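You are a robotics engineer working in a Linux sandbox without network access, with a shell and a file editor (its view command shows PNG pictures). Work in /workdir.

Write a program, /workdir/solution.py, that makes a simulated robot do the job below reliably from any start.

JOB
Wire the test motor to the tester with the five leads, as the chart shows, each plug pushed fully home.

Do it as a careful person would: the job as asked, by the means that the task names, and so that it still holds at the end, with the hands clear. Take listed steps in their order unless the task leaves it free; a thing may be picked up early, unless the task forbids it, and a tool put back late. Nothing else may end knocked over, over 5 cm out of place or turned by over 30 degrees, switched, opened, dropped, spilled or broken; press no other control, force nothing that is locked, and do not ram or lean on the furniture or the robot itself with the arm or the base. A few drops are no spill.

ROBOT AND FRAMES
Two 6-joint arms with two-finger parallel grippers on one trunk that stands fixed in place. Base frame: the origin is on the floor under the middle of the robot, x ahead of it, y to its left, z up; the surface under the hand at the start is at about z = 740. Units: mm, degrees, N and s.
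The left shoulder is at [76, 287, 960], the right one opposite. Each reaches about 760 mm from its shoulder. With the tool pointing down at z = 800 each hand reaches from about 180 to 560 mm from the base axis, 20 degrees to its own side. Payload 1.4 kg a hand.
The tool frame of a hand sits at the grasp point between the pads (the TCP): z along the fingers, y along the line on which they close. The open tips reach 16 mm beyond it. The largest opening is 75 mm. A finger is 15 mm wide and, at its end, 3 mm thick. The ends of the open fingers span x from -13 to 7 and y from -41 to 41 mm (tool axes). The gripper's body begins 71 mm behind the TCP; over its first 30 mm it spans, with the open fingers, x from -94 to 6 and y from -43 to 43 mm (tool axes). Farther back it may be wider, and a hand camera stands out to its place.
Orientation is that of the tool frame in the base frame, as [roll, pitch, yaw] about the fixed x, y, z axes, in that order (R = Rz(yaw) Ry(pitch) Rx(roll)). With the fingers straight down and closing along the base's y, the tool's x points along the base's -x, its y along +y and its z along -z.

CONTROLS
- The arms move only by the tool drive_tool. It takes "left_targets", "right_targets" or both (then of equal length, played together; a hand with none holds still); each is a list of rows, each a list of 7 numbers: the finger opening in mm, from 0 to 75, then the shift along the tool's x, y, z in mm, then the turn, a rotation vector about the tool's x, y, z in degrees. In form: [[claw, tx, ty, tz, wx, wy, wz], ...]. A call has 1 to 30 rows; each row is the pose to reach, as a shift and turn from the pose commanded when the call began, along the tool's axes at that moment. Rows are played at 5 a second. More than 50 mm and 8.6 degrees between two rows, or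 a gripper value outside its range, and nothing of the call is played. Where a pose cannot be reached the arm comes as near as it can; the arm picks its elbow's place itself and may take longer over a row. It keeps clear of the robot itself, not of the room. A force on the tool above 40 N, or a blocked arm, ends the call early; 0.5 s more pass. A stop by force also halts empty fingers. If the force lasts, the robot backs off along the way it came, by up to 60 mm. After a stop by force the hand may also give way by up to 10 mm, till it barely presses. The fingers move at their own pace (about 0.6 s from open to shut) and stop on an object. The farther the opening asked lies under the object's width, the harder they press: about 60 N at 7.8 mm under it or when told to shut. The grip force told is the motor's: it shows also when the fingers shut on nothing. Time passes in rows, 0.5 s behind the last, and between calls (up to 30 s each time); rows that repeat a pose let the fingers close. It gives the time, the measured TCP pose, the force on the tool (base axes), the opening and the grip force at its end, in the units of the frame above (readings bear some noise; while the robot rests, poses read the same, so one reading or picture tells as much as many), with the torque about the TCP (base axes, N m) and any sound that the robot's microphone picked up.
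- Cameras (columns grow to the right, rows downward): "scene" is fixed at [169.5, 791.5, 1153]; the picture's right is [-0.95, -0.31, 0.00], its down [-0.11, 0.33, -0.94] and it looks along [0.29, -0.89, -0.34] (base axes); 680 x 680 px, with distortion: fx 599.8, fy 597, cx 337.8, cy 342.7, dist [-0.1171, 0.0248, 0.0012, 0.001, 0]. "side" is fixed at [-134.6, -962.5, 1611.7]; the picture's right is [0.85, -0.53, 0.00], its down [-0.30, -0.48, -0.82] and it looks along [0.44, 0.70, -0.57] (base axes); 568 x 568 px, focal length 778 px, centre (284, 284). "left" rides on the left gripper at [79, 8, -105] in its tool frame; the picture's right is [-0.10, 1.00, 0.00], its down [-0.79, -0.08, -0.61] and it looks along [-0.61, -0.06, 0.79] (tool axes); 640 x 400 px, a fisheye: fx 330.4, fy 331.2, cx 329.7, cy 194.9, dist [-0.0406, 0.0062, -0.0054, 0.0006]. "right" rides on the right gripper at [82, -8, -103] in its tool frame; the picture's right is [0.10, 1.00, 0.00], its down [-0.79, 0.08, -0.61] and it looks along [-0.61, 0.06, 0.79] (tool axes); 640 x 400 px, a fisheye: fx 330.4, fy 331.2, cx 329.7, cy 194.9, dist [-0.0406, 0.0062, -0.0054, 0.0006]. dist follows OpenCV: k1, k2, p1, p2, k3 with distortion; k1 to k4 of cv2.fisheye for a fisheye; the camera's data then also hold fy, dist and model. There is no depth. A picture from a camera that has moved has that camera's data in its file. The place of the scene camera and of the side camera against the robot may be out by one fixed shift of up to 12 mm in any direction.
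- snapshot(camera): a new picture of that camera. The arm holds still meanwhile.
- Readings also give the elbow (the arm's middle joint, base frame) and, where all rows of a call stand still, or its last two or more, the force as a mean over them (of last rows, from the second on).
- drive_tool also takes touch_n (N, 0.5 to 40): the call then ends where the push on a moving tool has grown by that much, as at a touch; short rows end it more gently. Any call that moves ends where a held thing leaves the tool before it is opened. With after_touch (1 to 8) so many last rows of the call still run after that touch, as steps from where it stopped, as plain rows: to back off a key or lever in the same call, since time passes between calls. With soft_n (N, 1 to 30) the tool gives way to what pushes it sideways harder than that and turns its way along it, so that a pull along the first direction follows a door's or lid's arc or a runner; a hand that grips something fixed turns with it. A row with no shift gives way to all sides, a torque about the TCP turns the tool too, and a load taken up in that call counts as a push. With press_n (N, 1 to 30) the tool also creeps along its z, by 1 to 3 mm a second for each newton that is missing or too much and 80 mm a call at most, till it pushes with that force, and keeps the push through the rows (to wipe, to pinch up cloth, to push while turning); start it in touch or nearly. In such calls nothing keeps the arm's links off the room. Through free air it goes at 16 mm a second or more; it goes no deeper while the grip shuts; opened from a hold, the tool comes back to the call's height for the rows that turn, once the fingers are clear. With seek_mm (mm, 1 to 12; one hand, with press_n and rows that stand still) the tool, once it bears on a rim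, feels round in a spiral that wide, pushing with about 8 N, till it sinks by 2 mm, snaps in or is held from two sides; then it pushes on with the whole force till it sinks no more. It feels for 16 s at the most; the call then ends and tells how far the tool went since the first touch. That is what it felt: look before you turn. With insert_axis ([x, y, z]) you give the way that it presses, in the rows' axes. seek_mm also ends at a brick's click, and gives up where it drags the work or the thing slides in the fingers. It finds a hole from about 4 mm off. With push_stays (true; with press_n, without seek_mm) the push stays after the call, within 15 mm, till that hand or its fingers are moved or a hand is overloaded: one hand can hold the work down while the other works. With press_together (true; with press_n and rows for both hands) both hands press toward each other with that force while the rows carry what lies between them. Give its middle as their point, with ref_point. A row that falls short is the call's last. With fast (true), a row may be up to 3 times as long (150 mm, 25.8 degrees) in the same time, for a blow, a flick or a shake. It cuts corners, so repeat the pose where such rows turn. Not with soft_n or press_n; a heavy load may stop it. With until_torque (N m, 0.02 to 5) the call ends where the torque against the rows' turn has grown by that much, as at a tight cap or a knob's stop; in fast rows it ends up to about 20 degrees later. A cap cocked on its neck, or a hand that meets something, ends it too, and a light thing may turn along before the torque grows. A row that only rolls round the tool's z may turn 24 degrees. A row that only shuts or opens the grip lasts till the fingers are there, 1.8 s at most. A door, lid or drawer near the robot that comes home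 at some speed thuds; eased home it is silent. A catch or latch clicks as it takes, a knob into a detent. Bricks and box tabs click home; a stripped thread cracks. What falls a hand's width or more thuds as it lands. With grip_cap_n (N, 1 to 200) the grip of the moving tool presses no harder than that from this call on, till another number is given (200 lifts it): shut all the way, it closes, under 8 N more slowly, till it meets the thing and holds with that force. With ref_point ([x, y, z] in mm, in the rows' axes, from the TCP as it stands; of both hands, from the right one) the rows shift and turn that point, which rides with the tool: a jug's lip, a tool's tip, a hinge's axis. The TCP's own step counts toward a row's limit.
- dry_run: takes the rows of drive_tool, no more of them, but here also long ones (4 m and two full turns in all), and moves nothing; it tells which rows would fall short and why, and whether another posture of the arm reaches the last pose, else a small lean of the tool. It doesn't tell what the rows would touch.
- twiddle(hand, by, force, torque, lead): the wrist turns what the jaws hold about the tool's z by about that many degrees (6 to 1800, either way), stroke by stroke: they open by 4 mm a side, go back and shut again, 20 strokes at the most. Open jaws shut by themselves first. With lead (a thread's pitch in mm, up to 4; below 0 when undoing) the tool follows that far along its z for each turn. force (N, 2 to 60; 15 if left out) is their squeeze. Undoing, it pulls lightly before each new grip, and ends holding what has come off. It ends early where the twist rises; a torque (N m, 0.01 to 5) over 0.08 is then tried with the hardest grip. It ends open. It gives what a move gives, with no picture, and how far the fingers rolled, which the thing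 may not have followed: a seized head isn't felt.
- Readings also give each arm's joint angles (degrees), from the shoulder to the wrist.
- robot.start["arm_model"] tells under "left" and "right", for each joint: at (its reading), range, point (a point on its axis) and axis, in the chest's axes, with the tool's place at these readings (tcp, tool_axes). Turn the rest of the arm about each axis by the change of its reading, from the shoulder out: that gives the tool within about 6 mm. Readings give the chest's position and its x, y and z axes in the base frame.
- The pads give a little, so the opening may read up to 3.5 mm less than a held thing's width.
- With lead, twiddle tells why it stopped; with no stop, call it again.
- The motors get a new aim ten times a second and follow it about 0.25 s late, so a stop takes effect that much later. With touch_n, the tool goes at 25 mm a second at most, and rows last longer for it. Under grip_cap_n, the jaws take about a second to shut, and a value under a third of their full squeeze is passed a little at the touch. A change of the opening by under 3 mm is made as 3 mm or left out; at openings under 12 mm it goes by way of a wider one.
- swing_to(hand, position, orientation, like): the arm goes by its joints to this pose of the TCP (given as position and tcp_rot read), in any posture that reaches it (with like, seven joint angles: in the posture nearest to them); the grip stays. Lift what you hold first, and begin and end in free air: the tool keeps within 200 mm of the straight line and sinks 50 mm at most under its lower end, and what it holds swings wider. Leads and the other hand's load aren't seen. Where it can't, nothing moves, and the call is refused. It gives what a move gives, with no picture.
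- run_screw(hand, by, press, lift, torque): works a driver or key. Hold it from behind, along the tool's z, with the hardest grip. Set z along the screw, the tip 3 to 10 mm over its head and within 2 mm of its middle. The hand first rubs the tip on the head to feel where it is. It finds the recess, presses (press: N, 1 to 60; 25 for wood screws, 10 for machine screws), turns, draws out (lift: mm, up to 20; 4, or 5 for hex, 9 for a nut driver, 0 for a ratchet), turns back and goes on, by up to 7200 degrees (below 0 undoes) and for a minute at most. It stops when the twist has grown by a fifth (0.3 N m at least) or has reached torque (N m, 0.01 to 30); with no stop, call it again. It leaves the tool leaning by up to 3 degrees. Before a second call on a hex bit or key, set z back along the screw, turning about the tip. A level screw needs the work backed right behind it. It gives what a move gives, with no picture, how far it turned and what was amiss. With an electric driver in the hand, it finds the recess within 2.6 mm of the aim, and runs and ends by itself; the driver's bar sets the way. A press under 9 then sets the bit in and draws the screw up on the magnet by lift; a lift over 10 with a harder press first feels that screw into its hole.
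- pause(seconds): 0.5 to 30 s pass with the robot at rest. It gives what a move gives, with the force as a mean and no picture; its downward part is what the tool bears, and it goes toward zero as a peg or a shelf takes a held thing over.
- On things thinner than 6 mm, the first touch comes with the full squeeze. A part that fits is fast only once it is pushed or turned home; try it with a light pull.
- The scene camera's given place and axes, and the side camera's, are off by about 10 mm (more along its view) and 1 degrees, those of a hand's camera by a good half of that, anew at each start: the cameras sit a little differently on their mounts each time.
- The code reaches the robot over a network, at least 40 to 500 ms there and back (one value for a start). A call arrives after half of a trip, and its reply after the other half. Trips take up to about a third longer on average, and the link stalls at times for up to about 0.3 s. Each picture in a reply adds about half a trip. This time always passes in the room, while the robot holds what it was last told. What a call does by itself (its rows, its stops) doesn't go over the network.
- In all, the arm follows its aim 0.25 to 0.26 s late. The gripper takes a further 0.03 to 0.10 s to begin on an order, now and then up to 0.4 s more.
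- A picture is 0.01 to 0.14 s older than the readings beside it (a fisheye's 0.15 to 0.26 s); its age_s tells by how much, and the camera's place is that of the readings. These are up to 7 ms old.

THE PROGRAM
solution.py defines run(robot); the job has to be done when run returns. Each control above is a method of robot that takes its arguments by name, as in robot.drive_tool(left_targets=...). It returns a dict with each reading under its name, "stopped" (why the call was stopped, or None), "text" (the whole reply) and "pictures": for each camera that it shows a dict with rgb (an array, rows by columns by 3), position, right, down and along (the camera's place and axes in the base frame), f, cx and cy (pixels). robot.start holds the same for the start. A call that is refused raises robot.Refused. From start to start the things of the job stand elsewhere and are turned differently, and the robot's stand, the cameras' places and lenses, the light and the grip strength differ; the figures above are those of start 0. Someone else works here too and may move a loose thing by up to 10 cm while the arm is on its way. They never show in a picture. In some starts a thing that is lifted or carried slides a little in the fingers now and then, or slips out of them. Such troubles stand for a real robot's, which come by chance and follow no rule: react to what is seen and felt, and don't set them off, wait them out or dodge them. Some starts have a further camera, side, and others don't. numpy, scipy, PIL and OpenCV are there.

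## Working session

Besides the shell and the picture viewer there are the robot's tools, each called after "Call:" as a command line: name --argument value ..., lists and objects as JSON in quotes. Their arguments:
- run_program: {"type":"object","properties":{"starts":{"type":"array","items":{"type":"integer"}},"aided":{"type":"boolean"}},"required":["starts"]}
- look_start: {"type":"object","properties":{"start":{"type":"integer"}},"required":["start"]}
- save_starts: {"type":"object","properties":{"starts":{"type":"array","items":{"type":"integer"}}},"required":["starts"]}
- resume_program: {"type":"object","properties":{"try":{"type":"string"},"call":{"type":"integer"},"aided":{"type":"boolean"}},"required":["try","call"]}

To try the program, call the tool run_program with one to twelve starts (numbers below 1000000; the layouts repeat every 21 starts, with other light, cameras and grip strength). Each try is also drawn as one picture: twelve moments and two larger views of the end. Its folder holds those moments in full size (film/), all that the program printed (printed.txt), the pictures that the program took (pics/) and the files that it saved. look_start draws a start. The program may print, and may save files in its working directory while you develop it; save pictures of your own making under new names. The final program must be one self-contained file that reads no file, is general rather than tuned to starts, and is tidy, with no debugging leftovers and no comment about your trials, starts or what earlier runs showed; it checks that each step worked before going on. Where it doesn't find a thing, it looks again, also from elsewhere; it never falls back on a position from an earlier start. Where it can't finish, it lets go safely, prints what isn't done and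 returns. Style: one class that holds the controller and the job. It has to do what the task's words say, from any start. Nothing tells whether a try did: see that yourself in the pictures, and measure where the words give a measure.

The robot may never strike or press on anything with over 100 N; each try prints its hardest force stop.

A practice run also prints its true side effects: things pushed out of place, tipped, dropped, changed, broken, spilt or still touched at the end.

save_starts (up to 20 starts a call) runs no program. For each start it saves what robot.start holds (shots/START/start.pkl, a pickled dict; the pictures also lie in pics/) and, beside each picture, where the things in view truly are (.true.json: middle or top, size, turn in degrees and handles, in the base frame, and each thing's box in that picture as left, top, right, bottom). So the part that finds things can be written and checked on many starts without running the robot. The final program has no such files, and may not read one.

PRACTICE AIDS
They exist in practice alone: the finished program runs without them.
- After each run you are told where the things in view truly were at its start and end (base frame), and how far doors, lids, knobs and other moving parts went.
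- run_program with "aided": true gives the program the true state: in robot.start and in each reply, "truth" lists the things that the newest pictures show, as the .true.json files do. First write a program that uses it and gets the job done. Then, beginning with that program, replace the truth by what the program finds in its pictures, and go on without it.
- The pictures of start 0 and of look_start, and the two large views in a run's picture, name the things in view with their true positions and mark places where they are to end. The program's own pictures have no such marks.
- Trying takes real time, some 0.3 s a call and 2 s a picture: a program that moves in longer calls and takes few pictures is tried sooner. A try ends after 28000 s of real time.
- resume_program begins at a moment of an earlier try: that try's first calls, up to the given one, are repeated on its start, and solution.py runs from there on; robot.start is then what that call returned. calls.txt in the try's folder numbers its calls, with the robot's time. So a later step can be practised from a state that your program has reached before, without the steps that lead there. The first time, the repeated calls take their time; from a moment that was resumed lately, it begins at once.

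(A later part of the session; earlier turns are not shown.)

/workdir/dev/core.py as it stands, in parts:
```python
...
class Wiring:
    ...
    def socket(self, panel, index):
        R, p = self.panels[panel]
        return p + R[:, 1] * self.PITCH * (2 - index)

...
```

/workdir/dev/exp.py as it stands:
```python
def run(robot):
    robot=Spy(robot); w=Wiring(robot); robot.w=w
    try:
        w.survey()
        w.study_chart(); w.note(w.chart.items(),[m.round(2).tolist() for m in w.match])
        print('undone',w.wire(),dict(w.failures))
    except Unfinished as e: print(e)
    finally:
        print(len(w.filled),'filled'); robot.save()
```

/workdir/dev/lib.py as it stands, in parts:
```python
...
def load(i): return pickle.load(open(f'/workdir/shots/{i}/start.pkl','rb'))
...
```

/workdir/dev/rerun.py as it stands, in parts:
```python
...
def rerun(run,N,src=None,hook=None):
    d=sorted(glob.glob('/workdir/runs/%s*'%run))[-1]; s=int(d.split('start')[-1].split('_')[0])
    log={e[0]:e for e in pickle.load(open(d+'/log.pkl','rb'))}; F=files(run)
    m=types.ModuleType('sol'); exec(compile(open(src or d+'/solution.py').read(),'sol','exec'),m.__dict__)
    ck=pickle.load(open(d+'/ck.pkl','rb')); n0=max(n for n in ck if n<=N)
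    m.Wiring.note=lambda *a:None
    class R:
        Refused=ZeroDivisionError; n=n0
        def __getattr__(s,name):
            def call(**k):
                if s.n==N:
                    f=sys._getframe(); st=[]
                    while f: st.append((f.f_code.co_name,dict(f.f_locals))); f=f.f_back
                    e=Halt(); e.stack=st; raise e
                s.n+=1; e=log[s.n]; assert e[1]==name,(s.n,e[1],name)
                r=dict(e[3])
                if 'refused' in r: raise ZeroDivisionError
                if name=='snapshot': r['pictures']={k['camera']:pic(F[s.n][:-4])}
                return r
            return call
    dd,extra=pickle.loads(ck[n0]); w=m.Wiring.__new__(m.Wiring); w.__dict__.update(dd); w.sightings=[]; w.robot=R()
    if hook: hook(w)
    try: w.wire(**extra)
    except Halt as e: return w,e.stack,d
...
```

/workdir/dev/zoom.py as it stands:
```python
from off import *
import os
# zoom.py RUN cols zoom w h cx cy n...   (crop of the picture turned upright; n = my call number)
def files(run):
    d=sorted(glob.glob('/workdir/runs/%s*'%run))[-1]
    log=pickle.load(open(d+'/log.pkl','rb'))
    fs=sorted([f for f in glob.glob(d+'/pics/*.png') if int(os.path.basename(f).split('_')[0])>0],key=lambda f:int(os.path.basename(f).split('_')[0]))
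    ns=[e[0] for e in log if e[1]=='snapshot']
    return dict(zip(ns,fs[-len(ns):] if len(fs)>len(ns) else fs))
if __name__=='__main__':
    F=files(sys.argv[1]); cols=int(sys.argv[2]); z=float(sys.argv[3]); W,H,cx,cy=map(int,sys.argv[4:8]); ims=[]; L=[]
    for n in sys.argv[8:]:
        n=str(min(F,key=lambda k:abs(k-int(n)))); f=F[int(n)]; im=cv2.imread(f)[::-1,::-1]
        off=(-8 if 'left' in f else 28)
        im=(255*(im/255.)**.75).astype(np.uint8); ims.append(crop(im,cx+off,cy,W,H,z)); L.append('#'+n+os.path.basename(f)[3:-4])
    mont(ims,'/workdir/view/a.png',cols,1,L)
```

```bash
cd /workdir/dev && cat > collect.py <<'EOF'
# replay whole runs offline, collecting data at hooks
from rerun import *
def collect(run,hook):
    d=sorted(glob.glob('/workdir/runs/%s*'%run))[-1]; ck=pickle.load(open(d+'/ck.pkl','rb')); log=pickle.load(open(d+'/log.pkl','rb'))
    marks=sorted(ck)+[log[-1][0]+1]
    for a,b in zip(marks,marks[1:]):
        try: rerun(run,b-1,hook=hook)
        except Exception as e: print('replay',run,b,repr(e)[:80])
EOF
cat > t26.py <<'EOF'
from collect import *
out=[]
for run in sys.argv[2:]:
    d=sorted(glob.glob('/workdir/runs/%s*'%run))[-1]; log={e[0]:e for e in pickle.load(open(d+'/log.pkl','rb'))}
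    def hook(w):
        sp=w.sight_panel
        def sight_panel(task,reach):
            v=sp(task,reach)
            if task.held is None and len(v.marks)>=3:
                T=log[w.robot.n][3]['truth']; T=T['things'] if isinstance(T,dict) else T; m=w.socket(*task.key)
                T=[t for t in T if t['name']==task.colour+' plug' and abs(t['centre'][1]-m[1])<25 and abs(t['centre'][2]-785)<3]
                if T: v.rgb=v.rgb.astype(np.float16); v2=copy.copy(v); v.rgb=v.rgb.astype(np.float32); v2.grey=None; out.append((run,w.robot.n,task.key,task.colour,v2,w.panels[task.key[0]][0],m,dict(w.mount),19-T[0]['centre'][0]%50))
            return v
        w.sight_panel=sight_panel
    collect(run,hook)
pickle.dump(out,open('../cks/seat%s.pkl'%sys.argv[1],'wb')); print(len(out))
EOF
time (python3 t26.py a 026_start2 026_start5 025_start14 & python3 t26.py b 026_start7 026_start16; wait)
```

```text
replay 026_start2 79 TypeError("rerun.<locals>.<lambda>() got an unexpected keyword argument 'only'")
replay 026_start2 111 TypeError("rerun.<locals>.<lambda>() got an unexpected keyword argument 'only'")
replay 026_start2 129 TypeError("rerun.<locals>.<lambda>() got an unexpected keyword argument 'only'")
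replay 026_start2 160 TypeError("rerun.<locals>.<lambda>() got an unexpected keyword argument 'only'")
replay 026_start2 191 TypeError("rerun.<locals>.<lambda>() got an unexpected keyword argument 'only'")
replay 026_start2 222 TypeError("rerun.<locals>.<lambda>() got an unexpected keyword argument 'only'")
replay 026_start2 256 TypeError("rerun.<locals>.<lambda>() got an unexpected keyword argument 'only'")
replay 026_start2 281 TypeError("rerun.<locals>.<lambda>() got an unexpected keyword argument 'only'")
replay 026_start2 308 TypeError("rerun.<locals>.<lambda>() got an unexpected keyword argument 'only'")
replay 026_start2 341 TypeError("rerun.<locals>.<lambda>() got an unexpected keyword argument 'only'")
replay 026_start2 382 TypeError("rerun.<locals>.<lambda>() got an unexpected keyword argument 'only'")
replay 026_start2 404 TypeError("rerun.<locals>.<lambda>() got an unexpected keyword argument 'only'")
replay 026_start2 426 TypeError("rerun.<locals>.<lambda>() got an unexpected keyword argument 'only'")
replay 026_start2 446 TypeError("rerun.<locals>.<lambda>() got an unexpected keyword argument 'only'")
replay 026_start2 477 TypeError("rerun.<locals>.<lambda>() got an unexpected keyword argument 'only'")
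replay 026_start2 510 TypeError("rerun.<locals>.<lambda>() got an unexpected keyword argument 'only'")
replay 026_start5 61 TypeError("rerun.<locals>.<lambda>() got an unexpected keyword argument 'only'")
replay 026_start5 92 TypeError("rerun.<locals>.<lambda>() got an unexpected keyword argument 'only'")
replay 026_start5 116 TypeError("rerun.<locals>.<lambda>() got an unexpected keyword argument 'only'")
replay 026_start5 157 TypeError("rerun.<locals>.<lambda>() got an unexpected keyword argument 'only'")
replay 026_start5 181 TypeError("rerun.<locals>.<lambda>() got an unexpected keyword argument 'only'")
replay 026_start5 195 TypeError("rerun.<locals>.<lambda>() got an unexpected keyword argument 'only'")
replay 026_start5 243 TypeError("rerun.<locals>.<lambda>() got an unexpected keyword argument 'only'")
replay 026_start5 305 TypeError("rerun.<locals>.<lambda>() got an unexpected keyword argument 'only'")
replay 026_start5 322 TypeError("rerun.<locals>.<lambda>() got an unexpected keyword argument 'only'")
replay 026_start5 354 TypeError("rerun.<locals>.<lambda>() got an unexpected keyword argument 'only'")
replay 026_start5 363 TypeError("rerun.<locals>.<lambda>() got an unexpected keyword argument 'only'")
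replay 026_start5 391 TypeError("rerun.<locals>.<lambda>() got an unexpected keyword argument 'only'")
replay 026_start5 424 TypeError("rerun.<locals>.<lambda>() got an unexpected keyword argument 'only'")
replay 026_start5 454 TypeError("rerun.<locals>.<lambda>() got an unexpected keyword argument 'only'")
replay 026_start5 507 TypeError("rerun.<locals>.<lambda>() got an unexpected keyword argument 'only'")
replay 026_start5 538 TypeError("rerun.<locals>.<lambda>() got an unexpected keyword argument 'only'")
replay 025_start14 57 TypeError("rerun.<locals>.<lambda>() got an unexpected keyword argument 'only'")
replay 025_start14 106 TypeError("rerun.<locals>.<lambda>() got an unexpected keyword argument 'only'")
replay 025_start14 129 TypeError("rerun.<locals>.<lambda>() got an unexpected keyword argument 'only'")
replay 025_start14 152 TypeError("rerun.<locals>.<lambda>() got an unexpected keyword argument 'only'")
replay 025_start14 174 TypeError("rerun.<locals>.<lambda>() got an unexpected keyword argument 'only'")
replay 025_start14 193 TypeError("rerun.<locals>.<lambda>() got an unexpected keyword argument 'only'")
replay 025_start14 222 TypeError("rerun.<locals>.<lambda>() got an unexpected keyword argument 'only'")
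replay 025_start14 240 TypeError("rerun.<locals>.<lambda>() got an unexpected keyword argument 'only'")
replay 025_start14 255 TypeError("rerun.<locals>.<lambda>() got an unexpected keyword argument 'only'")
replay 025_start14 270 TypeError("rerun.<locals>.<lambda>() got an unexpected keyword argument 'only'")
replay 025_start14 285 TypeError("rerun.<locals>.<lambda>() got an unexpected keyword argument 'only'")
replay 025_start14 327 TypeError("rerun.<locals>.<lambda>() got an unexpected keyword argument 'only'")
replay 025_start14 356 TypeError("rerun.<locals>.<lambda>() got an unexpected keyword argument 'only'")
replay 025_start14 393 TypeError("rerun.<locals>.<lambda>() got an unexpected keyword argument 'only'")
replay 025_start14 422 TypeError("rerun.<locals>.<lambda>() got an unexpected keyword argument 'only'")
replay 025_start14 453 TypeError("rerun.<locals>.<lambda>() got an unexpected keyword argument 'only'")
replay 025_start14 505 TypeError("rerun.<locals>.<lambda>() got an unexpected keyword argument 'only'")
replay 025_start14 518 TypeError("rerun.<locals>.<lambda>() got an unexpected keyword argument 'only'")
replay 025_start14 535 TypeError("rerun.<locals>.<lambda>() got an unexpected keyword argument 'only'")
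replay 025_start14 543 TypeError("rerun.<locals>.<lambda>() got an unexpected keyword argument 'only'")
replay 025_start14 570 TypeError("rerun.<locals>.<lambda>() got an unexpected keyword argument 'only'")
0
replay 026_start7 52 TypeError("rerun.<locals>.<lambda>() got an unexpected keyword argument 'only'")
replay 026_start7 79 TypeError("rerun.<locals>.<lambda>() got an unexpected keyword argument 'only'")
replay 026_start7 121 TypeError("rerun.<locals>.<lambda>() got an unexpected keyword argument 'only'")
replay 026_start7 144 TypeError("rerun.<locals>.<lambda>() got an unexpected keyword argument 'only'")
replay 026_start7 179 TypeError("rerun.<locals>.<lambda>() got an unexpected keyword argument 'only'")
replay 026_start7 211 TypeError("rerun.<locals>.<lambda>() got an unexpected keyword argument 'only'")
replay 026_start7 239 TypeError("rerun.<locals>.<lambda>() got an unexpected keyword argument 'only'")
replay 026_start7 298 TypeError("rerun.<locals>.<lambda>() got an unexpected keyword argument 'only'")
replay 026_start7 326 TypeError("rerun.<locals>.<lambda>() got an unexpected keyword argument 'only'")
replay 026_start7 363 TypeError("rerun.<locals>.<lambda>() got an unexpected keyword argument 'only'")
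replay 026_start7 396 TypeError("rerun.<locals>.<lambda>() got an unexpected keyword argument 'only'")
replay 026_start7 424 TypeError("rerun.<locals>.<lambda>() got an unexpected keyword argument 'only'")
replay 026_start7 452 TypeError("rerun.<locals>.<lambda>() got an unexpected keyword argument 'only'")
replay 026_start7 480 TypeError("rerun.<locals>.<lambda>() got an unexpected keyword argument 'only'")
replay 026_start7 508 TypeError("rerun.<locals>.<lambda>() got an unexpected keyword argument 'only'")
replay 026_start7 536 TypeError("rerun.<locals>.<lambda>() got an unexpected keyword argument 'only'")
replay 026_start7 582 TypeError("rerun.<locals>.<lambda>() got an unexpected keyword argument 'only'")
replay 026_start16 51 TypeError("rerun.<locals>.<lambda>() got an unexpected keyword argument 'only'")
replay 026_start16 80 TypeError("rerun.<locals>.<lambda>() got an unexpected keyword argument 'only'")
replay 026_start16 95 TypeError("rerun.<locals>.<lambda>() got an unexpected keyword argument 'only'")
replay 026_start16 116 TypeError("rerun.<locals>.<lambda>() got an unexpected keyword argument 'only'")
replay 026_start16 145 TypeError("rerun.<locals>.<lambda>() got an unexpected keyword argument 'only'")
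replay 026_start16 160 TypeError("rerun.<locals>.<lambda>() got an unexpected keyword argument 'only'")
replay 026_start16 196 TypeError("rerun.<locals>.<lambda>() got an unexpected keyword argument 'only'")
replay 026_start16 235 TypeError("rerun.<locals>.<lambda>() got an unexpected keyword argument 'only'")
replay 026_start16 271 TypeError("rerun.<locals>.<lambda>() got an unexpected keyword argument 'only'")
replay 026_start16 291 TypeError("rerun.<locals>.<lambda>() got an unexpected keyword argument 'only'")
replay 026_start16 326 TypeError("rerun.<locals>.<lambda>() got an unexpected keyword argument 'only'")
replay 026_start16 359 TypeError("rerun.<locals>.<lambda>() got an unexpected keyword argument 'only'")
replay 026_start16 388 TypeError("rerun.<locals>.<lambda>() got an unexpected keyword argument 'only'")
replay 026_start16 422 TypeError("rerun.<locals>.<lambda>() got an unexpected keyword argument 'only'")
replay 026_start16 453 TypeError("rerun.<locals>.<lambda>() got an unexpected keyword argument 'only'")
replay 026_start16 518 TypeError("rerun.<locals>.<lambda>() got an unexpected keyword argument 'only'")
replay 026_start16 578 TypeError("rerun.<locals>.<lambda>() got an unexpected keyword argument 'only'")
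replay 026_start16 600 TypeError("rerun.<locals>.<lambda>() got an unexpected keyword argument 'only'")
replay 026_start16 698 TypeError("rerun.<locals>.<lambda>() got an unexpected keyword argument 'only'")
replay 026_start16 716 TypeError("rerun.<locals>.<lambda>() got an unexpected keyword argument 'only'")
replay 026_start16 787 TypeError("rerun.<locals>.<lambda>() got an unexpected keyword argument 'only'")
replay 026_start16 806 TypeError("rerun.<locals>.<lambda>() got an unexpected keyword argument 'only'")
replay 026_start16 825 TypeError("rerun.<locals>.<lambda>() got an unexpected keyword argument 'only'")
replay 026_start16 844 TypeError("rerun.<locals>.<lambda>() got an unexpected keyword argument 'only'")
replay 026_start16 872 TypeError("rerun.<locals>.<lambda>() got an unexpected keyword argument 'only'")
0
real	0m11.359s
user	0m18.485s
sys	0m0.384s
```

```bash
cd /workdir; ls; ls dev; wc -l dev/core.py dev/p_*.py dev/dbg.py dev/exp.py; cat dev/build.sh; cat dev/p_job.py
```

```text
cks
dev
pics
runs
shots
solution.py
start0
view
an1.py
an2.py
an3.py
an4.py
an5.py
an6.py
an7.py
ba0.pkl
ba0.py
ba13.pkl
ba2.pkl
base.py
brief.sh
build.sh
collect.py
core.py
dbg.py
e_push.py
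ed.py
exp.py
fing.py
full.py
layouts.pkl
lib.py
mont.py
off.py
p_chart.py
p_job.py
p_plan.py
panels.pkl
plot.py
pushes.py
rerun.py
show.py
t10.py
t11.py
t12.py
t13.py
t14.py
t15.py
t16.py
t17.py
t18.py
t19.py
t2.py
t20.py
t21.py
t22.py
t23.py
t24.py
t25.py
t26.py
t3.py
t4.py
t5.py
t6.py
t7.py
t8.py
t9.py
t_plan.py
track.py
zoom.py
  663 dev/core.py
   57 dev/p_chart.py
  485 dev/p_job.py
  163 dev/p_plan.py
   55 dev/dbg.py
    9 dev/exp.py
 1432 total
#!/bin/bash
cd /workdir/dev
cat core.py p_chart.py p_plan.py p_job.py dbg.py > full.py
cat full.py ${1:-exp.py} > ../solution.py
python3 -c "import full"

    # ------------------------------------------------------------------ survey

    def within_reach(self, hand, pose):
        """The pose, drawn towards the shoulder as far as the arm needs."""
        towards = self.unit(np.array([76, 287 if hand == "left" else -287, pose[1][2]]) - pose[1])
        nearer = ((pose[0], pose[1] + step * towards) for step in range(0, 161, 20))
        return next((pose for pose in nearer if self.margin(hand, pose) > 6), None)

    def visit(self, hand, pose, gap):
        """Take a hand to a viewpoint, or as near as it gets, and return its picture."""
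        self.opening[hand], pose = gap, self.within_reach(hand, pose)
        if pose:
            self.travel(hand, pose)
        return self.look(hand)

    def viewpoint(self, hand, offset, yaw, tilt):
        """A pose before the tester for the left hand, or its mirror image before the motor for the right."""
        panel, side = ("tester", 1) if hand == "left" else ("motor", -1)
        return self.tool(side * yaw, tilt), self.panels[panel][1] + np.multiply(offset, [1, side, 1])

    def find_panels(self):
        """Find both rows of sockets roughly; returns the pictures that showed them."""
        shown = []
        for x, y in ((300, 0), (300, 110), (300, -110), (370, 0), (260, 50)):
            places = {"left": (x, y + 130, 925.0), "right": (x, y - 190, 925.0)}
            order = self.HANDS if y >= 0 else self.HANDS[::-1]
            views = {hand: self.visit(hand, (self.tool(0, 45), np.array(places[hand])), 0) for hand in order}
            for panel, hand in zip(self.PANELS * 2, self.HANDS + self.HANDS[::-1]):
                pose = panel not in self.panels and self.find_panel(views[hand], panel)
                if pose:
                    self.panels[panel] = pose
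                    self.sight(views[hand], [panel], 20, 3)
            shown += views.values()
            if len(self.panels) == 2:
                return shown
        raise Unfinished("the sockets of the tester and the motor were not found")

    def survey(self):
        """Calibrate hands and arms, find the panels and copy their labels."""
        for hand in self.HANDS:
            view = self.view(hand, self.robot.start["pictures"][hand])
            self.balance(view)
            self.calibrate_mount(view)
        views = self.find_panels()
        for offset, yaw, tilt, reach in (((-75, 0, 110), 0, 30, 30), ((-140, 0, 160), 0, 20, 18),
                                         ((-120, 130, 70), -35, 38, 18), ((-50, 0, 62), 0, 50, 14)):
            for hand, panel in zip(self.HANDS, self.PANELS):
                views.append(self.visit(hand, self.viewpoint(hand, offset, yaw, tilt), 75))
                self.sight(views[-1], [panel], reach, 3)
            self.calibrate_arms(views)
        for view in views:
            self.sight(view, [self.PANELS[view.hand == "left"]], 30, 5)
        self.calibrate_arms(views)
        for view in views:
            self.sight(view, self.PANELS, 8, 3)
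        self.calibrate_arms(views)
        for view in views[::-1]:
            panel = self.PANELS[self.HANDS.index(view.hand)]
            if sum(key[0] == panel for key in view.marks) >= 3:
                self.copy_labels(view, panel)
        self.note("survey", [len(v.marks) for v in views], ["%.1f" % np.abs(self.mark_misses(v)).max(initial=0) for v in views],
                  *[(p[1][:2], round(self.heading(p), 1)) for p in self.panels.values()], self.stand_edge)
        if len(self.labels) < 10:
            raise Unfinished("the sockets could not be measured")

    def study_chart(self):
        """Look at the chart with the fingers open and shut, so that they hide none of it."""
        for offset, yaw, tilt in (((-100, 0, 200), -15, 62), ((-140, 40, 170), -20, 66), ((-80, -20, 230), -10, 55)):
            for hand in self.HANDS:
                views = [self.visit(hand, self.viewpoint(hand, offset, yaw, tilt), 75)]
                self.grip(hand, 0)
                self.chart = self.read_chart(views + [self.look(hand)])
                if self.chart:
                    return
        raise Unfinished("the chart could not be read")

    # ------------------------------------------------------------------ finding and taking plugs

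    def vacant(self, colour):
        return [key for key in self.chart[colour] if key not in self.filled]

    def loose_plugs(self, view, colour):
        """Plugs of a colour that a picture shows lying on the bench, as (quality, pose); a clear one rates about 2.5."""
        plugs, seated = [], [self.socket(*key) - [15, 0, 0] for key in self.filled if self.filled[key] == colour]
        for likeness, plug in self.lying_plugs(view, colour):
            score, plug = self.search_plug(view, colour, plug, range(-4, 5), range(-2, 3), [0], yaws=range(-8, 9, 4))
            plug, found = self.fit_plug(view, colour, plug, (2, 1, 1, 1, 4))
            level = self.on_level(view, self.project(view, plug[1]), self.SOCKET_Z)
            doubts = sum(name == colour and np.linalg.norm(plug[1] - place) < 25 for name, place in self.phantoms)
            quality = likeness + score + found - 0.25 * doubts - (np.linalg.norm(plug[1] - self.camera(view)[1]) - 350) / 800
            room = self.distance(plug[1] + np.outer([-15, 15], plug[0][:, 0]), self.panel_boxes()).min()
            if quality > 1.5 and room > -4 and all(np.linalg.norm(level - seat) > 22 for seat in seated):
                plugs.append((quality, self.facing(view, colour, plug)))
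        return plugs

    def facing(self, view, colour, plug):
        """The plug's pose, turned round if the cable shows at its front."""
        return (plug[0] @ self.frame(180), plug[1]) if self.cable_lead(view, colour, plug) < -10 else plug

    def scan(self, first, thorough):
        """Look over the bench for loose plugs, as (colour, pose): for all of them if thorough, else for some."""
        found = {colour: [] for colour in self.chart if self.vacant(colour)}
        clutter = {colour: [np.zeros((0, 2))] for colour in self.COLOURS}
        for offset, tilt, gap in self.OVERVIEWS:
            for hand in sorted(self.HANDS, key=lambda hand: hand != first):
                view = self.mended(self.visit(hand, self.viewpoint(hand, offset, 0, tilt), gap))
                for colour, plugs in found.items():
                    merged = []
                    for quality, plug in sorted(plugs + self.loose_plugs(view, colour), key=lambda entry: -entry[0]):
                        if all(np.linalg.norm(plug[1] - other[1]) > 45 for _, other in merged):
                            merged.append((quality, plug))
                    found[colour] = merged[:len(self.vacant(colour))]
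                for colour, points in clutter.items():
                    spots = self.on_level(view, np.argwhere(self.mask(view.rgb, colour))[:, ::-1], self.TABLE + 3)
                    points.append(spots[np.linalg.norm(spots - self.camera(view)[1], axis=1) < 440, :2])
            sure = [(colour, plug) for colour, plugs in found.items() for quality, plug in plugs if quality > 2.1]
            if len(sure) >= (10 - len(self.filled) if thorough else 1):
                break
        self.clutter = {colour: np.unique(np.round(np.vstack(points) / 4), axis=0) * 4 for colour, points in clutter.items()}
        self.note("scan", *["%s %.2f %s" % (c, q, self.describe(c, p)) for c, plugs in found.items() for q, p in plugs])
        return [(colour, plug) for colour, plugs in found.items() for _, plug in plugs] if thorough or not sure else sure

    def park(self, hand):
        pose = self.tool(0, 10), np.array([260, 480 if hand == "left" else -480, 960.0])
        for _ in range(3):
            if np.linalg.norm(self.pose(hand)[1] - pose[1]) > 30:
                self.travel(hand, pose)

    def spot_plug(self, hand, colour, expected):
        """Measure from close by the plug that lies about where one is expected; None if there is none."""
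        view = self.mended(self.look(hand))
        score, plug = self.search_plug(view, colour, expected, np.arange(-27, 28, 1.5), range(-16, 17), [0], yaws=range(-20, 21, 5))
        plug, found = self.fit_plug(view, colour, plug, (5, 3, 3, 1, 4), (3, 3, 2, 2))
        self.note("spot %.2f %.2f %.0f" % (score, found, self.cable_lead(view, colour, plug)), self.describe(colour, plug))
        if score < 0.42 or found < 0.35:
            self.phantoms.append((colour, expected[1]))
            return None
        plug = self.facing(view, colour, plug)
        return self.frame(self.heading(plug)), self.on_level(view, self.project(view, plug[1]), self.LYING_Z)

    def approach(self, hand, pose):
        """Bring the hand to a pose closely enough for the fingers to come down on both sides of a plug."""
        goal = pose
        for _ in range(3):
            self.ease(hand, goal)
            miss = self.twist(self.pose(hand), pose)
            if abs(miss[:3] @ pose[0][:, 1]) < 1.7 and np.linalg.norm(miss[:2]) < 4:
                break
            goal = self.shifted(goal, 0.5 * miss)

    def touch_down(self, hand, pose):
        """Lower the hand till the bench bears it; tells how far above the pose that is."""
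        for height in np.arange(1.5, -13, -3):
            self.ease(hand, self.raised(pose, height), 5)
            if self.state[hand + "_wrist_force"][2] > 2.5:
                break
        self.note("down", height, self.twist(pose, self.pose(hand)), self.state[hand + "_wrist_force"])
        return self.pose(hand)[1][2] - pose[1][2]

    def take(self, hand, colour, plug, grasp):
        """From above a plug just spotted, close the fingers on it and lift it; returns its pose in the tool frame, or None."""
        ray = plug[1] - self.compose(self.pose(hand), self.mount[hand])[1]
        pose = self.grasp_pose(plug, grasp)
        self.approach(hand, self.raised(pose, 17))
        sunk = min(self.touch_down(hand, pose) - self.TOUCH, 2)
        plug = plug[0], plug[1] + ray * sunk / ray[2]
        if abs(sunk / ray[2]) * np.linalg.norm(ray[:2]) > 4:
            self.ease(hand, self.raised(pose, sunk + 8))
            pose = self.grasp_pose(plug, grasp)
            self.approach(hand, self.raised(pose, 8))
            self.touch_down(hand, pose)
        self.grip(hand, 0)
        held = self.gripped(self.pose(hand), plug)
        self.note("gap", self.state[hand + "_finger_gap"], self.describe_held(held))
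        if not self.holding(hand):
            self.grip(hand, grasp.gap)
            held = None
        self.ease(hand, self.raised(pose, self.HOVER))
        return held

    def gripped(self, tool, plug):
        """A plug's pose in the tool frame once the pads have centred and straightened it."""
        R, p = self.compose(self.inverse(tool), plug)
        axis = self.unit(R[:, 0] * [1, 0, 1])
        return np.c_[axis, [0, 1, 0], np.cross(axis, [0, 1, 0])], p * [1, 0, 1]

    def follow_plug(self, view, task, refine=False):
        """Measure the plug in the fingers anew if it has slid; tells whether it still sits well enough for its socket."""
        colour, plug = task.colour, self.compose(view.tool, task.held)
        if refine:
            plug = self.search_plug(view, colour, plug, [0], (-0.7, 0, 0.7), np.arange(-4, 4.1, 0.5))[1]
            plug = self.fit_plug(view, colour, plug, (2.5, 0.7, 1.5, 0.6, 1.5))[0]
        stayed = self.search_plug(view, colour, plug, [0], (-0.4, 0, 0.4), (-0.4, 0, 0.4))[0]
        slid, other = self.search_plug(view, colour, plug, (-6, 0, 6), (-0.7, 0, 0.7), np.arange(-9, 9.1, 0.6), range(-8, 21, 2))
        if slid > stayed + 0.09 + 0.01 * self.failures[task.key]:
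            plug = self.fit_plug(view, colour, other, (3, 0.7, 1.5, 2, 1.5))[0]
        task.held = self.compose(self.inverse(view.tool), plug)
        self.note("held %.2f %.2f" % (stayed, slid), self.describe_held(task.held), only=refine or slid > stayed + 0.07)
        R, p = self.compose(self.inverse(self.ready()), task.held)
        room = self.clearance([self.at_socket(task.key, task.held, (self.PIN, 0, 0))], 12)[0]
        return self.holding(task.hand) and slid > 0.33 and abs(self.turned(R)[1]) < 5.5 and p[2] > -4.3 and room > 1

    def holding(self, hand):
        return self.GRIP_GAP[0] < self.state[hand + "_finger_gap"] < self.GRIP_GAP[1]

    def lay_down(self, hand, held, pose):
        self.travel(hand, self.raised(pose, self.HOVER), held)
        self.ease(hand, self.raised(pose, 6), 6)
        self.touch_down(hand, pose)
        self.grip(hand, 26)
        self.ease(hand, self.raised(pose, self.HOVER))

    def rake(self, colour, plug):
        """Draw a plug away from the robot's stand under the fingertips; returns the hand that was used, or None."""
        plan = self.rake_plan(plug)
        if not plan:
            return None
        hand, poses = plan
        self.note("RAKE", colour, hand, poses[1][1])
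        self.park(self.other(hand))
        self.opening[hand] = 14
        self.travel(hand, (poses[0][0], poses[0][1] + [25, 0, 15]))
        self.realign(hand)
        seen = self.spot_plug(hand, colour, plug)
        if seen:
            start, over, end = ((R, p + np.maximum(seen[1] - plug[1], [-2, -30, 0])) for R, p in poses)
            self.ease(hand, start)
            self.ease(hand, self.raised(over, -4), 6)
            self.note("over", self.twist(over, self.pose(hand)))
            self.glide(hand, (self.aim[hand][0], self.aim[hand][1] + end[1] - over[1]), 6)
            self.note("raked", self.twist(end, self.pose(hand)))
            self.ease(hand, self.raised(end, self.HOVER))
        return hand

    # ------------------------------------------------------------------ plugging in

    def new_task(self, hand, colour, key, held):
        """A plug on its way into a socket; bias is the hand's error as seen, lead what its commands have to add."""
        known = [place for place in self.biases if place[0] == hand]
        nearest = min(known, key=lambda place: np.linalg.norm(self.socket(*place[1]) - self.socket(*key)), default=None)
        bias = self.biases.get(nearest, np.zeros(6))
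        return SimpleNamespace(hand=hand, colour=colour, key=key, held=held, bias=bias, lead=np.zeros(6))

    def tool_pose(self, task):
        return self.shifted(self.pose(task.hand), task.bias)

    def tip(self, task):
        """The held plug's tip from its socket's mouth, in the panel's axes."""
        R, p = self.compose(self.tool_pose(task), task.held)
        return (p + (self.HALF + self.PIN) * R[:, 0] - self.socket(*task.key)) @ self.panels[task.key[0]][0]

    def sight_panel(self, task, reach):
        """Take a picture and let the panel's marks correct where the hand is thought to be."""
        view = self.look(task.hand)
        view.tool = self.tool_pose(task)
        if any(self.locate(view, task.key[0], wider, task.held) for wider in (reach, 20)):
            self.locate(view, task.key[0], 5, task.held)
            task.bias = self.biases[task.hand, task.key] = self.twist(self.pose(task.hand), view.tool)
        return view

    def sight_plug(self, task, reach):
        """Measure hand and plug before the socket; tells whether the plug still sits well enough in the fingers."""
        view = self.sight_panel(task, reach)
        self.note("sight", len(view.marks), task.key in view.marks, "tip", self.tip(task), "bias", task.bias,
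                  self.describe(task.colour, self.compose(view.tool, task.held)))
        return self.follow_plug(view, task)

    def aim_turns(self, task, offset):
        return self.turns_to(task.hand, self.shifted(self.at_socket(task.key, task.held, offset), task.lead - task.bias))

    def run_up(self, task, offset):
        """Come up to the socket from behind, each joint turning one way only, so that friction acts alike every time."""
        turns = self.aim_turns(task, offset)
        run = turns - self.aim_turns(task, offset - [15, 0, 0])
        drag, run = np.sign(run) * self.FRICTION, np.sign(run) * np.maximum(np.abs(run), 1)
        back = self.moved(task.hand, turns - run - drag)
        forth = [self.moved(task.hand, turns - run * share + drag) for share in (0.8, 0.6, 0.4, 0.2, 0, 0, 0)]
        self.drive(task.hand, self.line(self.aim[task.hand], back, 12) + [back] * 2 + forth)

    def press(self, task, side, stages, step, hold=1):
        """Push the plug through stages of (depth, force); the soft joints are commanded past by what the force bends them."""
        hand, rows = task.hand, [self.aim[task.hand]]
        drag = np.sign(self.aim_turns(task, [-3, *side]) - self.aim_turns(task, [-18, *side])) * self.FRICTION
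        for depth, force in stages:
            turns, push = self.aim_turns(task, [depth, *side]), force * self.panels[task.key[0]][0][:, 0]
            (R, _), jacobian = self.chain(hand, self.joints(hand) + turns)
            lever = R @ (task.held[1] + (self.HALF + self.PIN) * task.held[0][:, 0])
            torques = np.degrees(jacobian[:3]).T @ push + jacobian[3:].T @ np.cross(lever, push)
            rows += self.line(rows[-1], self.moved(hand, turns + drag + torques / self.STIFFNESS), step)
        self.drive(hand, rows[1:] + rows[-1:] * hold)
        self.note("press", stages[-1], "tip", self.tip(task), "SNAP" * self.snapped)
        return self.tip(task)

    def relax(self, hand):
        """Take the load off the arm, leaving the hand where it is."""
        if np.linalg.norm(self.aim[hand][1] - self.reading(hand)[1]) > 1:
            self.glide(hand, self.reading(hand), 30)

    def find_hole(self, task):
        """Line the pin up by sight and feel for the hole; tells whether the pin went in."""
        for probe in self.PROBES:
            offset = np.array([-3, probe[0], probe[1] + 0.3])
            for _ in range(4):
                self.run_up(task, offset)
                if not self.sight_plug(task, 8):
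                    return False
                miss = self.tip(task) - offset
                if np.hypot(*miss[1:]) < 0.8 and abs(miss[0]) < 3:
                    break
                task.lead += 0.8 * self.twist(self.tool_pose(task), self.at_socket(task.key, task.held, offset))
            touch = self.press(task, offset[1:], ((3, 1), (6, 3.5)), 5.5)[0]
            depth = self.press(task, offset[1:], ((8, 5), (12, 8)), 8, 2)[0]
            if depth > 7 and depth - touch > 4.5 or depth > 13 or self.snapped:
                return True
            self.relax(task.hand)
        return False

    def push_home(self, task, forces):
        """One firm push along the line that the pin has taken."""
        tip = self.tip(task)
        self.press(task, tip[1:] + [0, 1], [(min(tip[0] + force / 4, 22), force) for force in forces], 45, 3)
        self.relax(task.hand)

    def seated_plug(self, task):
        """Stand back from a socket and measure its plug: (gap to the panel, pose), or None if there is none."""
        R, mouth = self.panels[task.key[0]][0], self.socket(*task.key)
        tool = self.tool(self.heading((R, mouth)), 20)
        back = tool, mouth + R @ [-38, 0, 45] - tool @ self.FINGERTIP
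        task.held = None
        if np.linalg.norm(self.pose(task.hand)[1] - back[1]) > 75 or self.pose(task.hand)[1][2] > back[1][2] - 25:
            self.travel(task.hand, back)
        else:
            self.glide(task.hand, self.moved(task.hand, self.turns_to(task.hand, back)), 14)
            self.drive(task.hand, [self.aim[task.hand]])
        view, home = self.sight_panel(task, 10), (R, mouth - self.HALF * R[:, 0])
        score, plug = self.search_plug(view, task.colour, home, np.arange(-16, 3.1, 0.5), (-0.7, 0, 0.7), [0])
        plug = self.fit_plug(view, task.colour, plug, (2, 0.5, 0.3, 0.5, 1))[0]
        gap = (home[1] - plug[1]) @ R[:, 0]
        self.note("seat", task.key, len(view.marks), "%.2f" % score, gap, self.describe(task.colour, plug))
        return (gap * (len(view.marks) >= 3), plug) if score > 0.42 else None

    def secure(self, task):
        """See that a socket's plug is fully home, and take hold again to push it there if it is not; tells whether it is."""
        for attempt in range(4):
            seen = self.seated_plug(task)
            if not seen:
                del self.filled[task.key]
                return False
            gap, plug = seen
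            if gap < 2.7 or attempt == 3:
                return gap < 2.7
            self.realign(task.hand)
            task.lead = np.zeros(6)
            for rise in (17, 17, -1):
                pose = self.at_socket(task.key, self.ready(), (self.PIN - gap, 0, rise))
                self.ease(task.hand, self.shifted(pose, -task.bias), 6)
            self.grip(task.hand, 0)
            if self.holding(task.hand):
                task.held = self.gripped(self.tool_pose(task), plug)
                self.push_home(task, (2, 4, 8, 12, 16, 20, 24, 24 + 2 * attempt))
            self.grip(task.hand, 26)

    def insert(self, task):
        """Carry a held plug to its socket and push it in; tells whether it went in."""
        self.travel(task.hand, self.at_socket(task.key, task.held, (-25, 0, 3)), task.held)
        self.realign(task.hand)
        self.snapped = False
        if self.sight_plug(task, 12) and self.find_hole(task):
            self.push_home(task, (12, 16, 20, 24))
            if self.snapped or self.tip(task)[0] > 7:
                return True
        R, p = self.pose(task.hand)
        self.ease(task.hand, (R, p - [28 + max(self.tip(task)[0], -28), 0, 0]))
        return self.tip(task)[0] > 5

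    # ------------------------------------------------------------------ the job

    def other(self, hand):
        return self.HANDS[hand == "left"]

    def destination(self, colour, plug, plugs):
        """The socket for a plug: of a lead's two loose ends, the one on the tester's side goes to the tester."""
        keys = self.vacant(colour)
        sides = [other[1][1] for name, other in plugs if name == colour and other is not plug]
        divide = sides[0] if sides else np.mean([self.socket(*key)[1] for key in keys])
        return max(keys, key=lambda key: np.sign(plug[1][1] - divide) * self.socket(*key)[1])

    def nearness(self, plug):
        """How far a plug lies from the bench under the sockets, where plugged leads would cover it."""
        local = np.array([(plug[1] - p) @ R for R, p in self.panels.values()])
        return np.hypot(np.maximum(-62 - local[:, 0], 0), np.maximum(np.abs(local[:, 1]) - 135, 0)).min()

    def plan(self, colour, plug, key, others):
        """How to go on with a plug: straight to its socket if that can be done, else to a better place on the bench."""
        direct = self.direct_plan(colour, plug, key)
        blocking = self.nearness(plug) == 0 and any(self.nearness(other) == 0 for other in others)
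        if direct and not blocking and self.failures[key] % 3 != 2:
            return direct
        return self.shift_plan(colour, plug, key, others) or direct

    def work_on(self, colour, plug, key, others):
        """Plug one end in, or else move it to where that can be done next; returns the hand that was used, or None."""
        hand = None
        for _ in range(4):
            plan = self.plan(colour, plug, key, others)
            if not plan:
                self.failures[key] += 1
                return self.rake(colour, plug) or hand
            hand, grasp = plan.hand, plan.grasp
            self.note("PLAN", colour, key, hand, vars(grasp), plan.spot and (plan.spot[1], self.heading(plan.spot)))
            self.park(self.other(hand))
            self.opening[hand] = grasp.gap
            self.travel(hand, self.raised(self.grasp_pose(plug, grasp), self.HOVER))
            self.realign(hand)
            expected, plug = plug, self.spot_plug(hand, colour, plug)
            if not plug:
                break
            pose, change = self.grasp_pose(plug, grasp), self.twist(expected, plug)
            reachable = self.margin(hand, pose) > 1 and self.clearance([pose], grasp.gap)[0] > -6
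            if reachable and (np.linalg.norm(change[:3]) > 18 or abs(change[5]) > 12):
                continue
            if reachable and self.carry(plan, colour, plug, key):
                return hand
            self.setbacks[hand, key] += 1
            if reachable:
                break
        self.failures[key] += 1
        return hand

    def carry(self, plan, colour, plug, key):
        """Take the plug under the hand and bring it where the plan says; tells whether it got there."""
        hand, grasp = plan.hand, plan.grasp
        held = self.take(hand, colour, plug, grasp)
        if not held:
            return False
        if plan.spot:
            self.lay_down(hand, held, self.grasp_pose(plan.spot, grasp))
            self.failures[key] += self.failures[key] % 3 == 2
            return True
        task = self.new_task(hand, colour, key, held)
        if self.follow_plug(self.look(hand), task, True) and self.insert(task):
            self.relax(hand)
            self.grip(hand, 26)
            self.filled[key] = colour
            self.secure(task)
        elif self.state[hand + "_finger_gap"] > 2:
            self.lay_down(hand, held, self.grasp_pose(plug, grasp))
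        return key in self.filled

    def inspect(self):
        """Look at every plug once more, and push home any that has come loose; returns the sockets that are not done."""
        hand, undone = None, [key for keys in self.chart.values() for key in keys]
        for key in sorted(self.filled, key=lambda key: self.socket(*key)[1]):
            if not hand or self.socket_margin(hand, key) < 20:
                hand = max(self.HANDS, key=lambda hand: self.socket_margin(hand, key))
                self.park(self.other(hand))
                self.opening[hand] = 26
            if self.secure(self.new_task(hand, self.filled[key], key, None)):
                undone.remove(key)
        self.park(hand or "left")
        return undone

    def wire(self, hand="left"):
        """Plug in one end after another; returns the sockets that are not done."""
        thorough = True
        for _ in range(45):
            if len(self.filled) == 10:
                undone = self.inspect()
                if len(self.filled) == 10:
                    return undone
            self.note("MARK", hand)
            plugs = self.scan(hand, thorough)
            jobs = [(colour, plug, self.destination(colour, plug, plugs)) for colour, plug in plugs]
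            jobs.sort(key=lambda job: (self.failures[job[2]] // 3, self.nearness(job[1]) > 0,
                                       job[1][1][0] > self.front() - self.BRINK, self.nearness(job[1])))
            used = None
            for colour, plug, key in jobs:
                used = self.failures[key] < 12 and self.work_on(colour, plug, key, [p for _, p in plugs if p is not plug])
                if used:
                    break
            if thorough and not used:
                break
            hand, thorough = used or hand, not used or self.failures[key] > 2
        return self.inspect()
```

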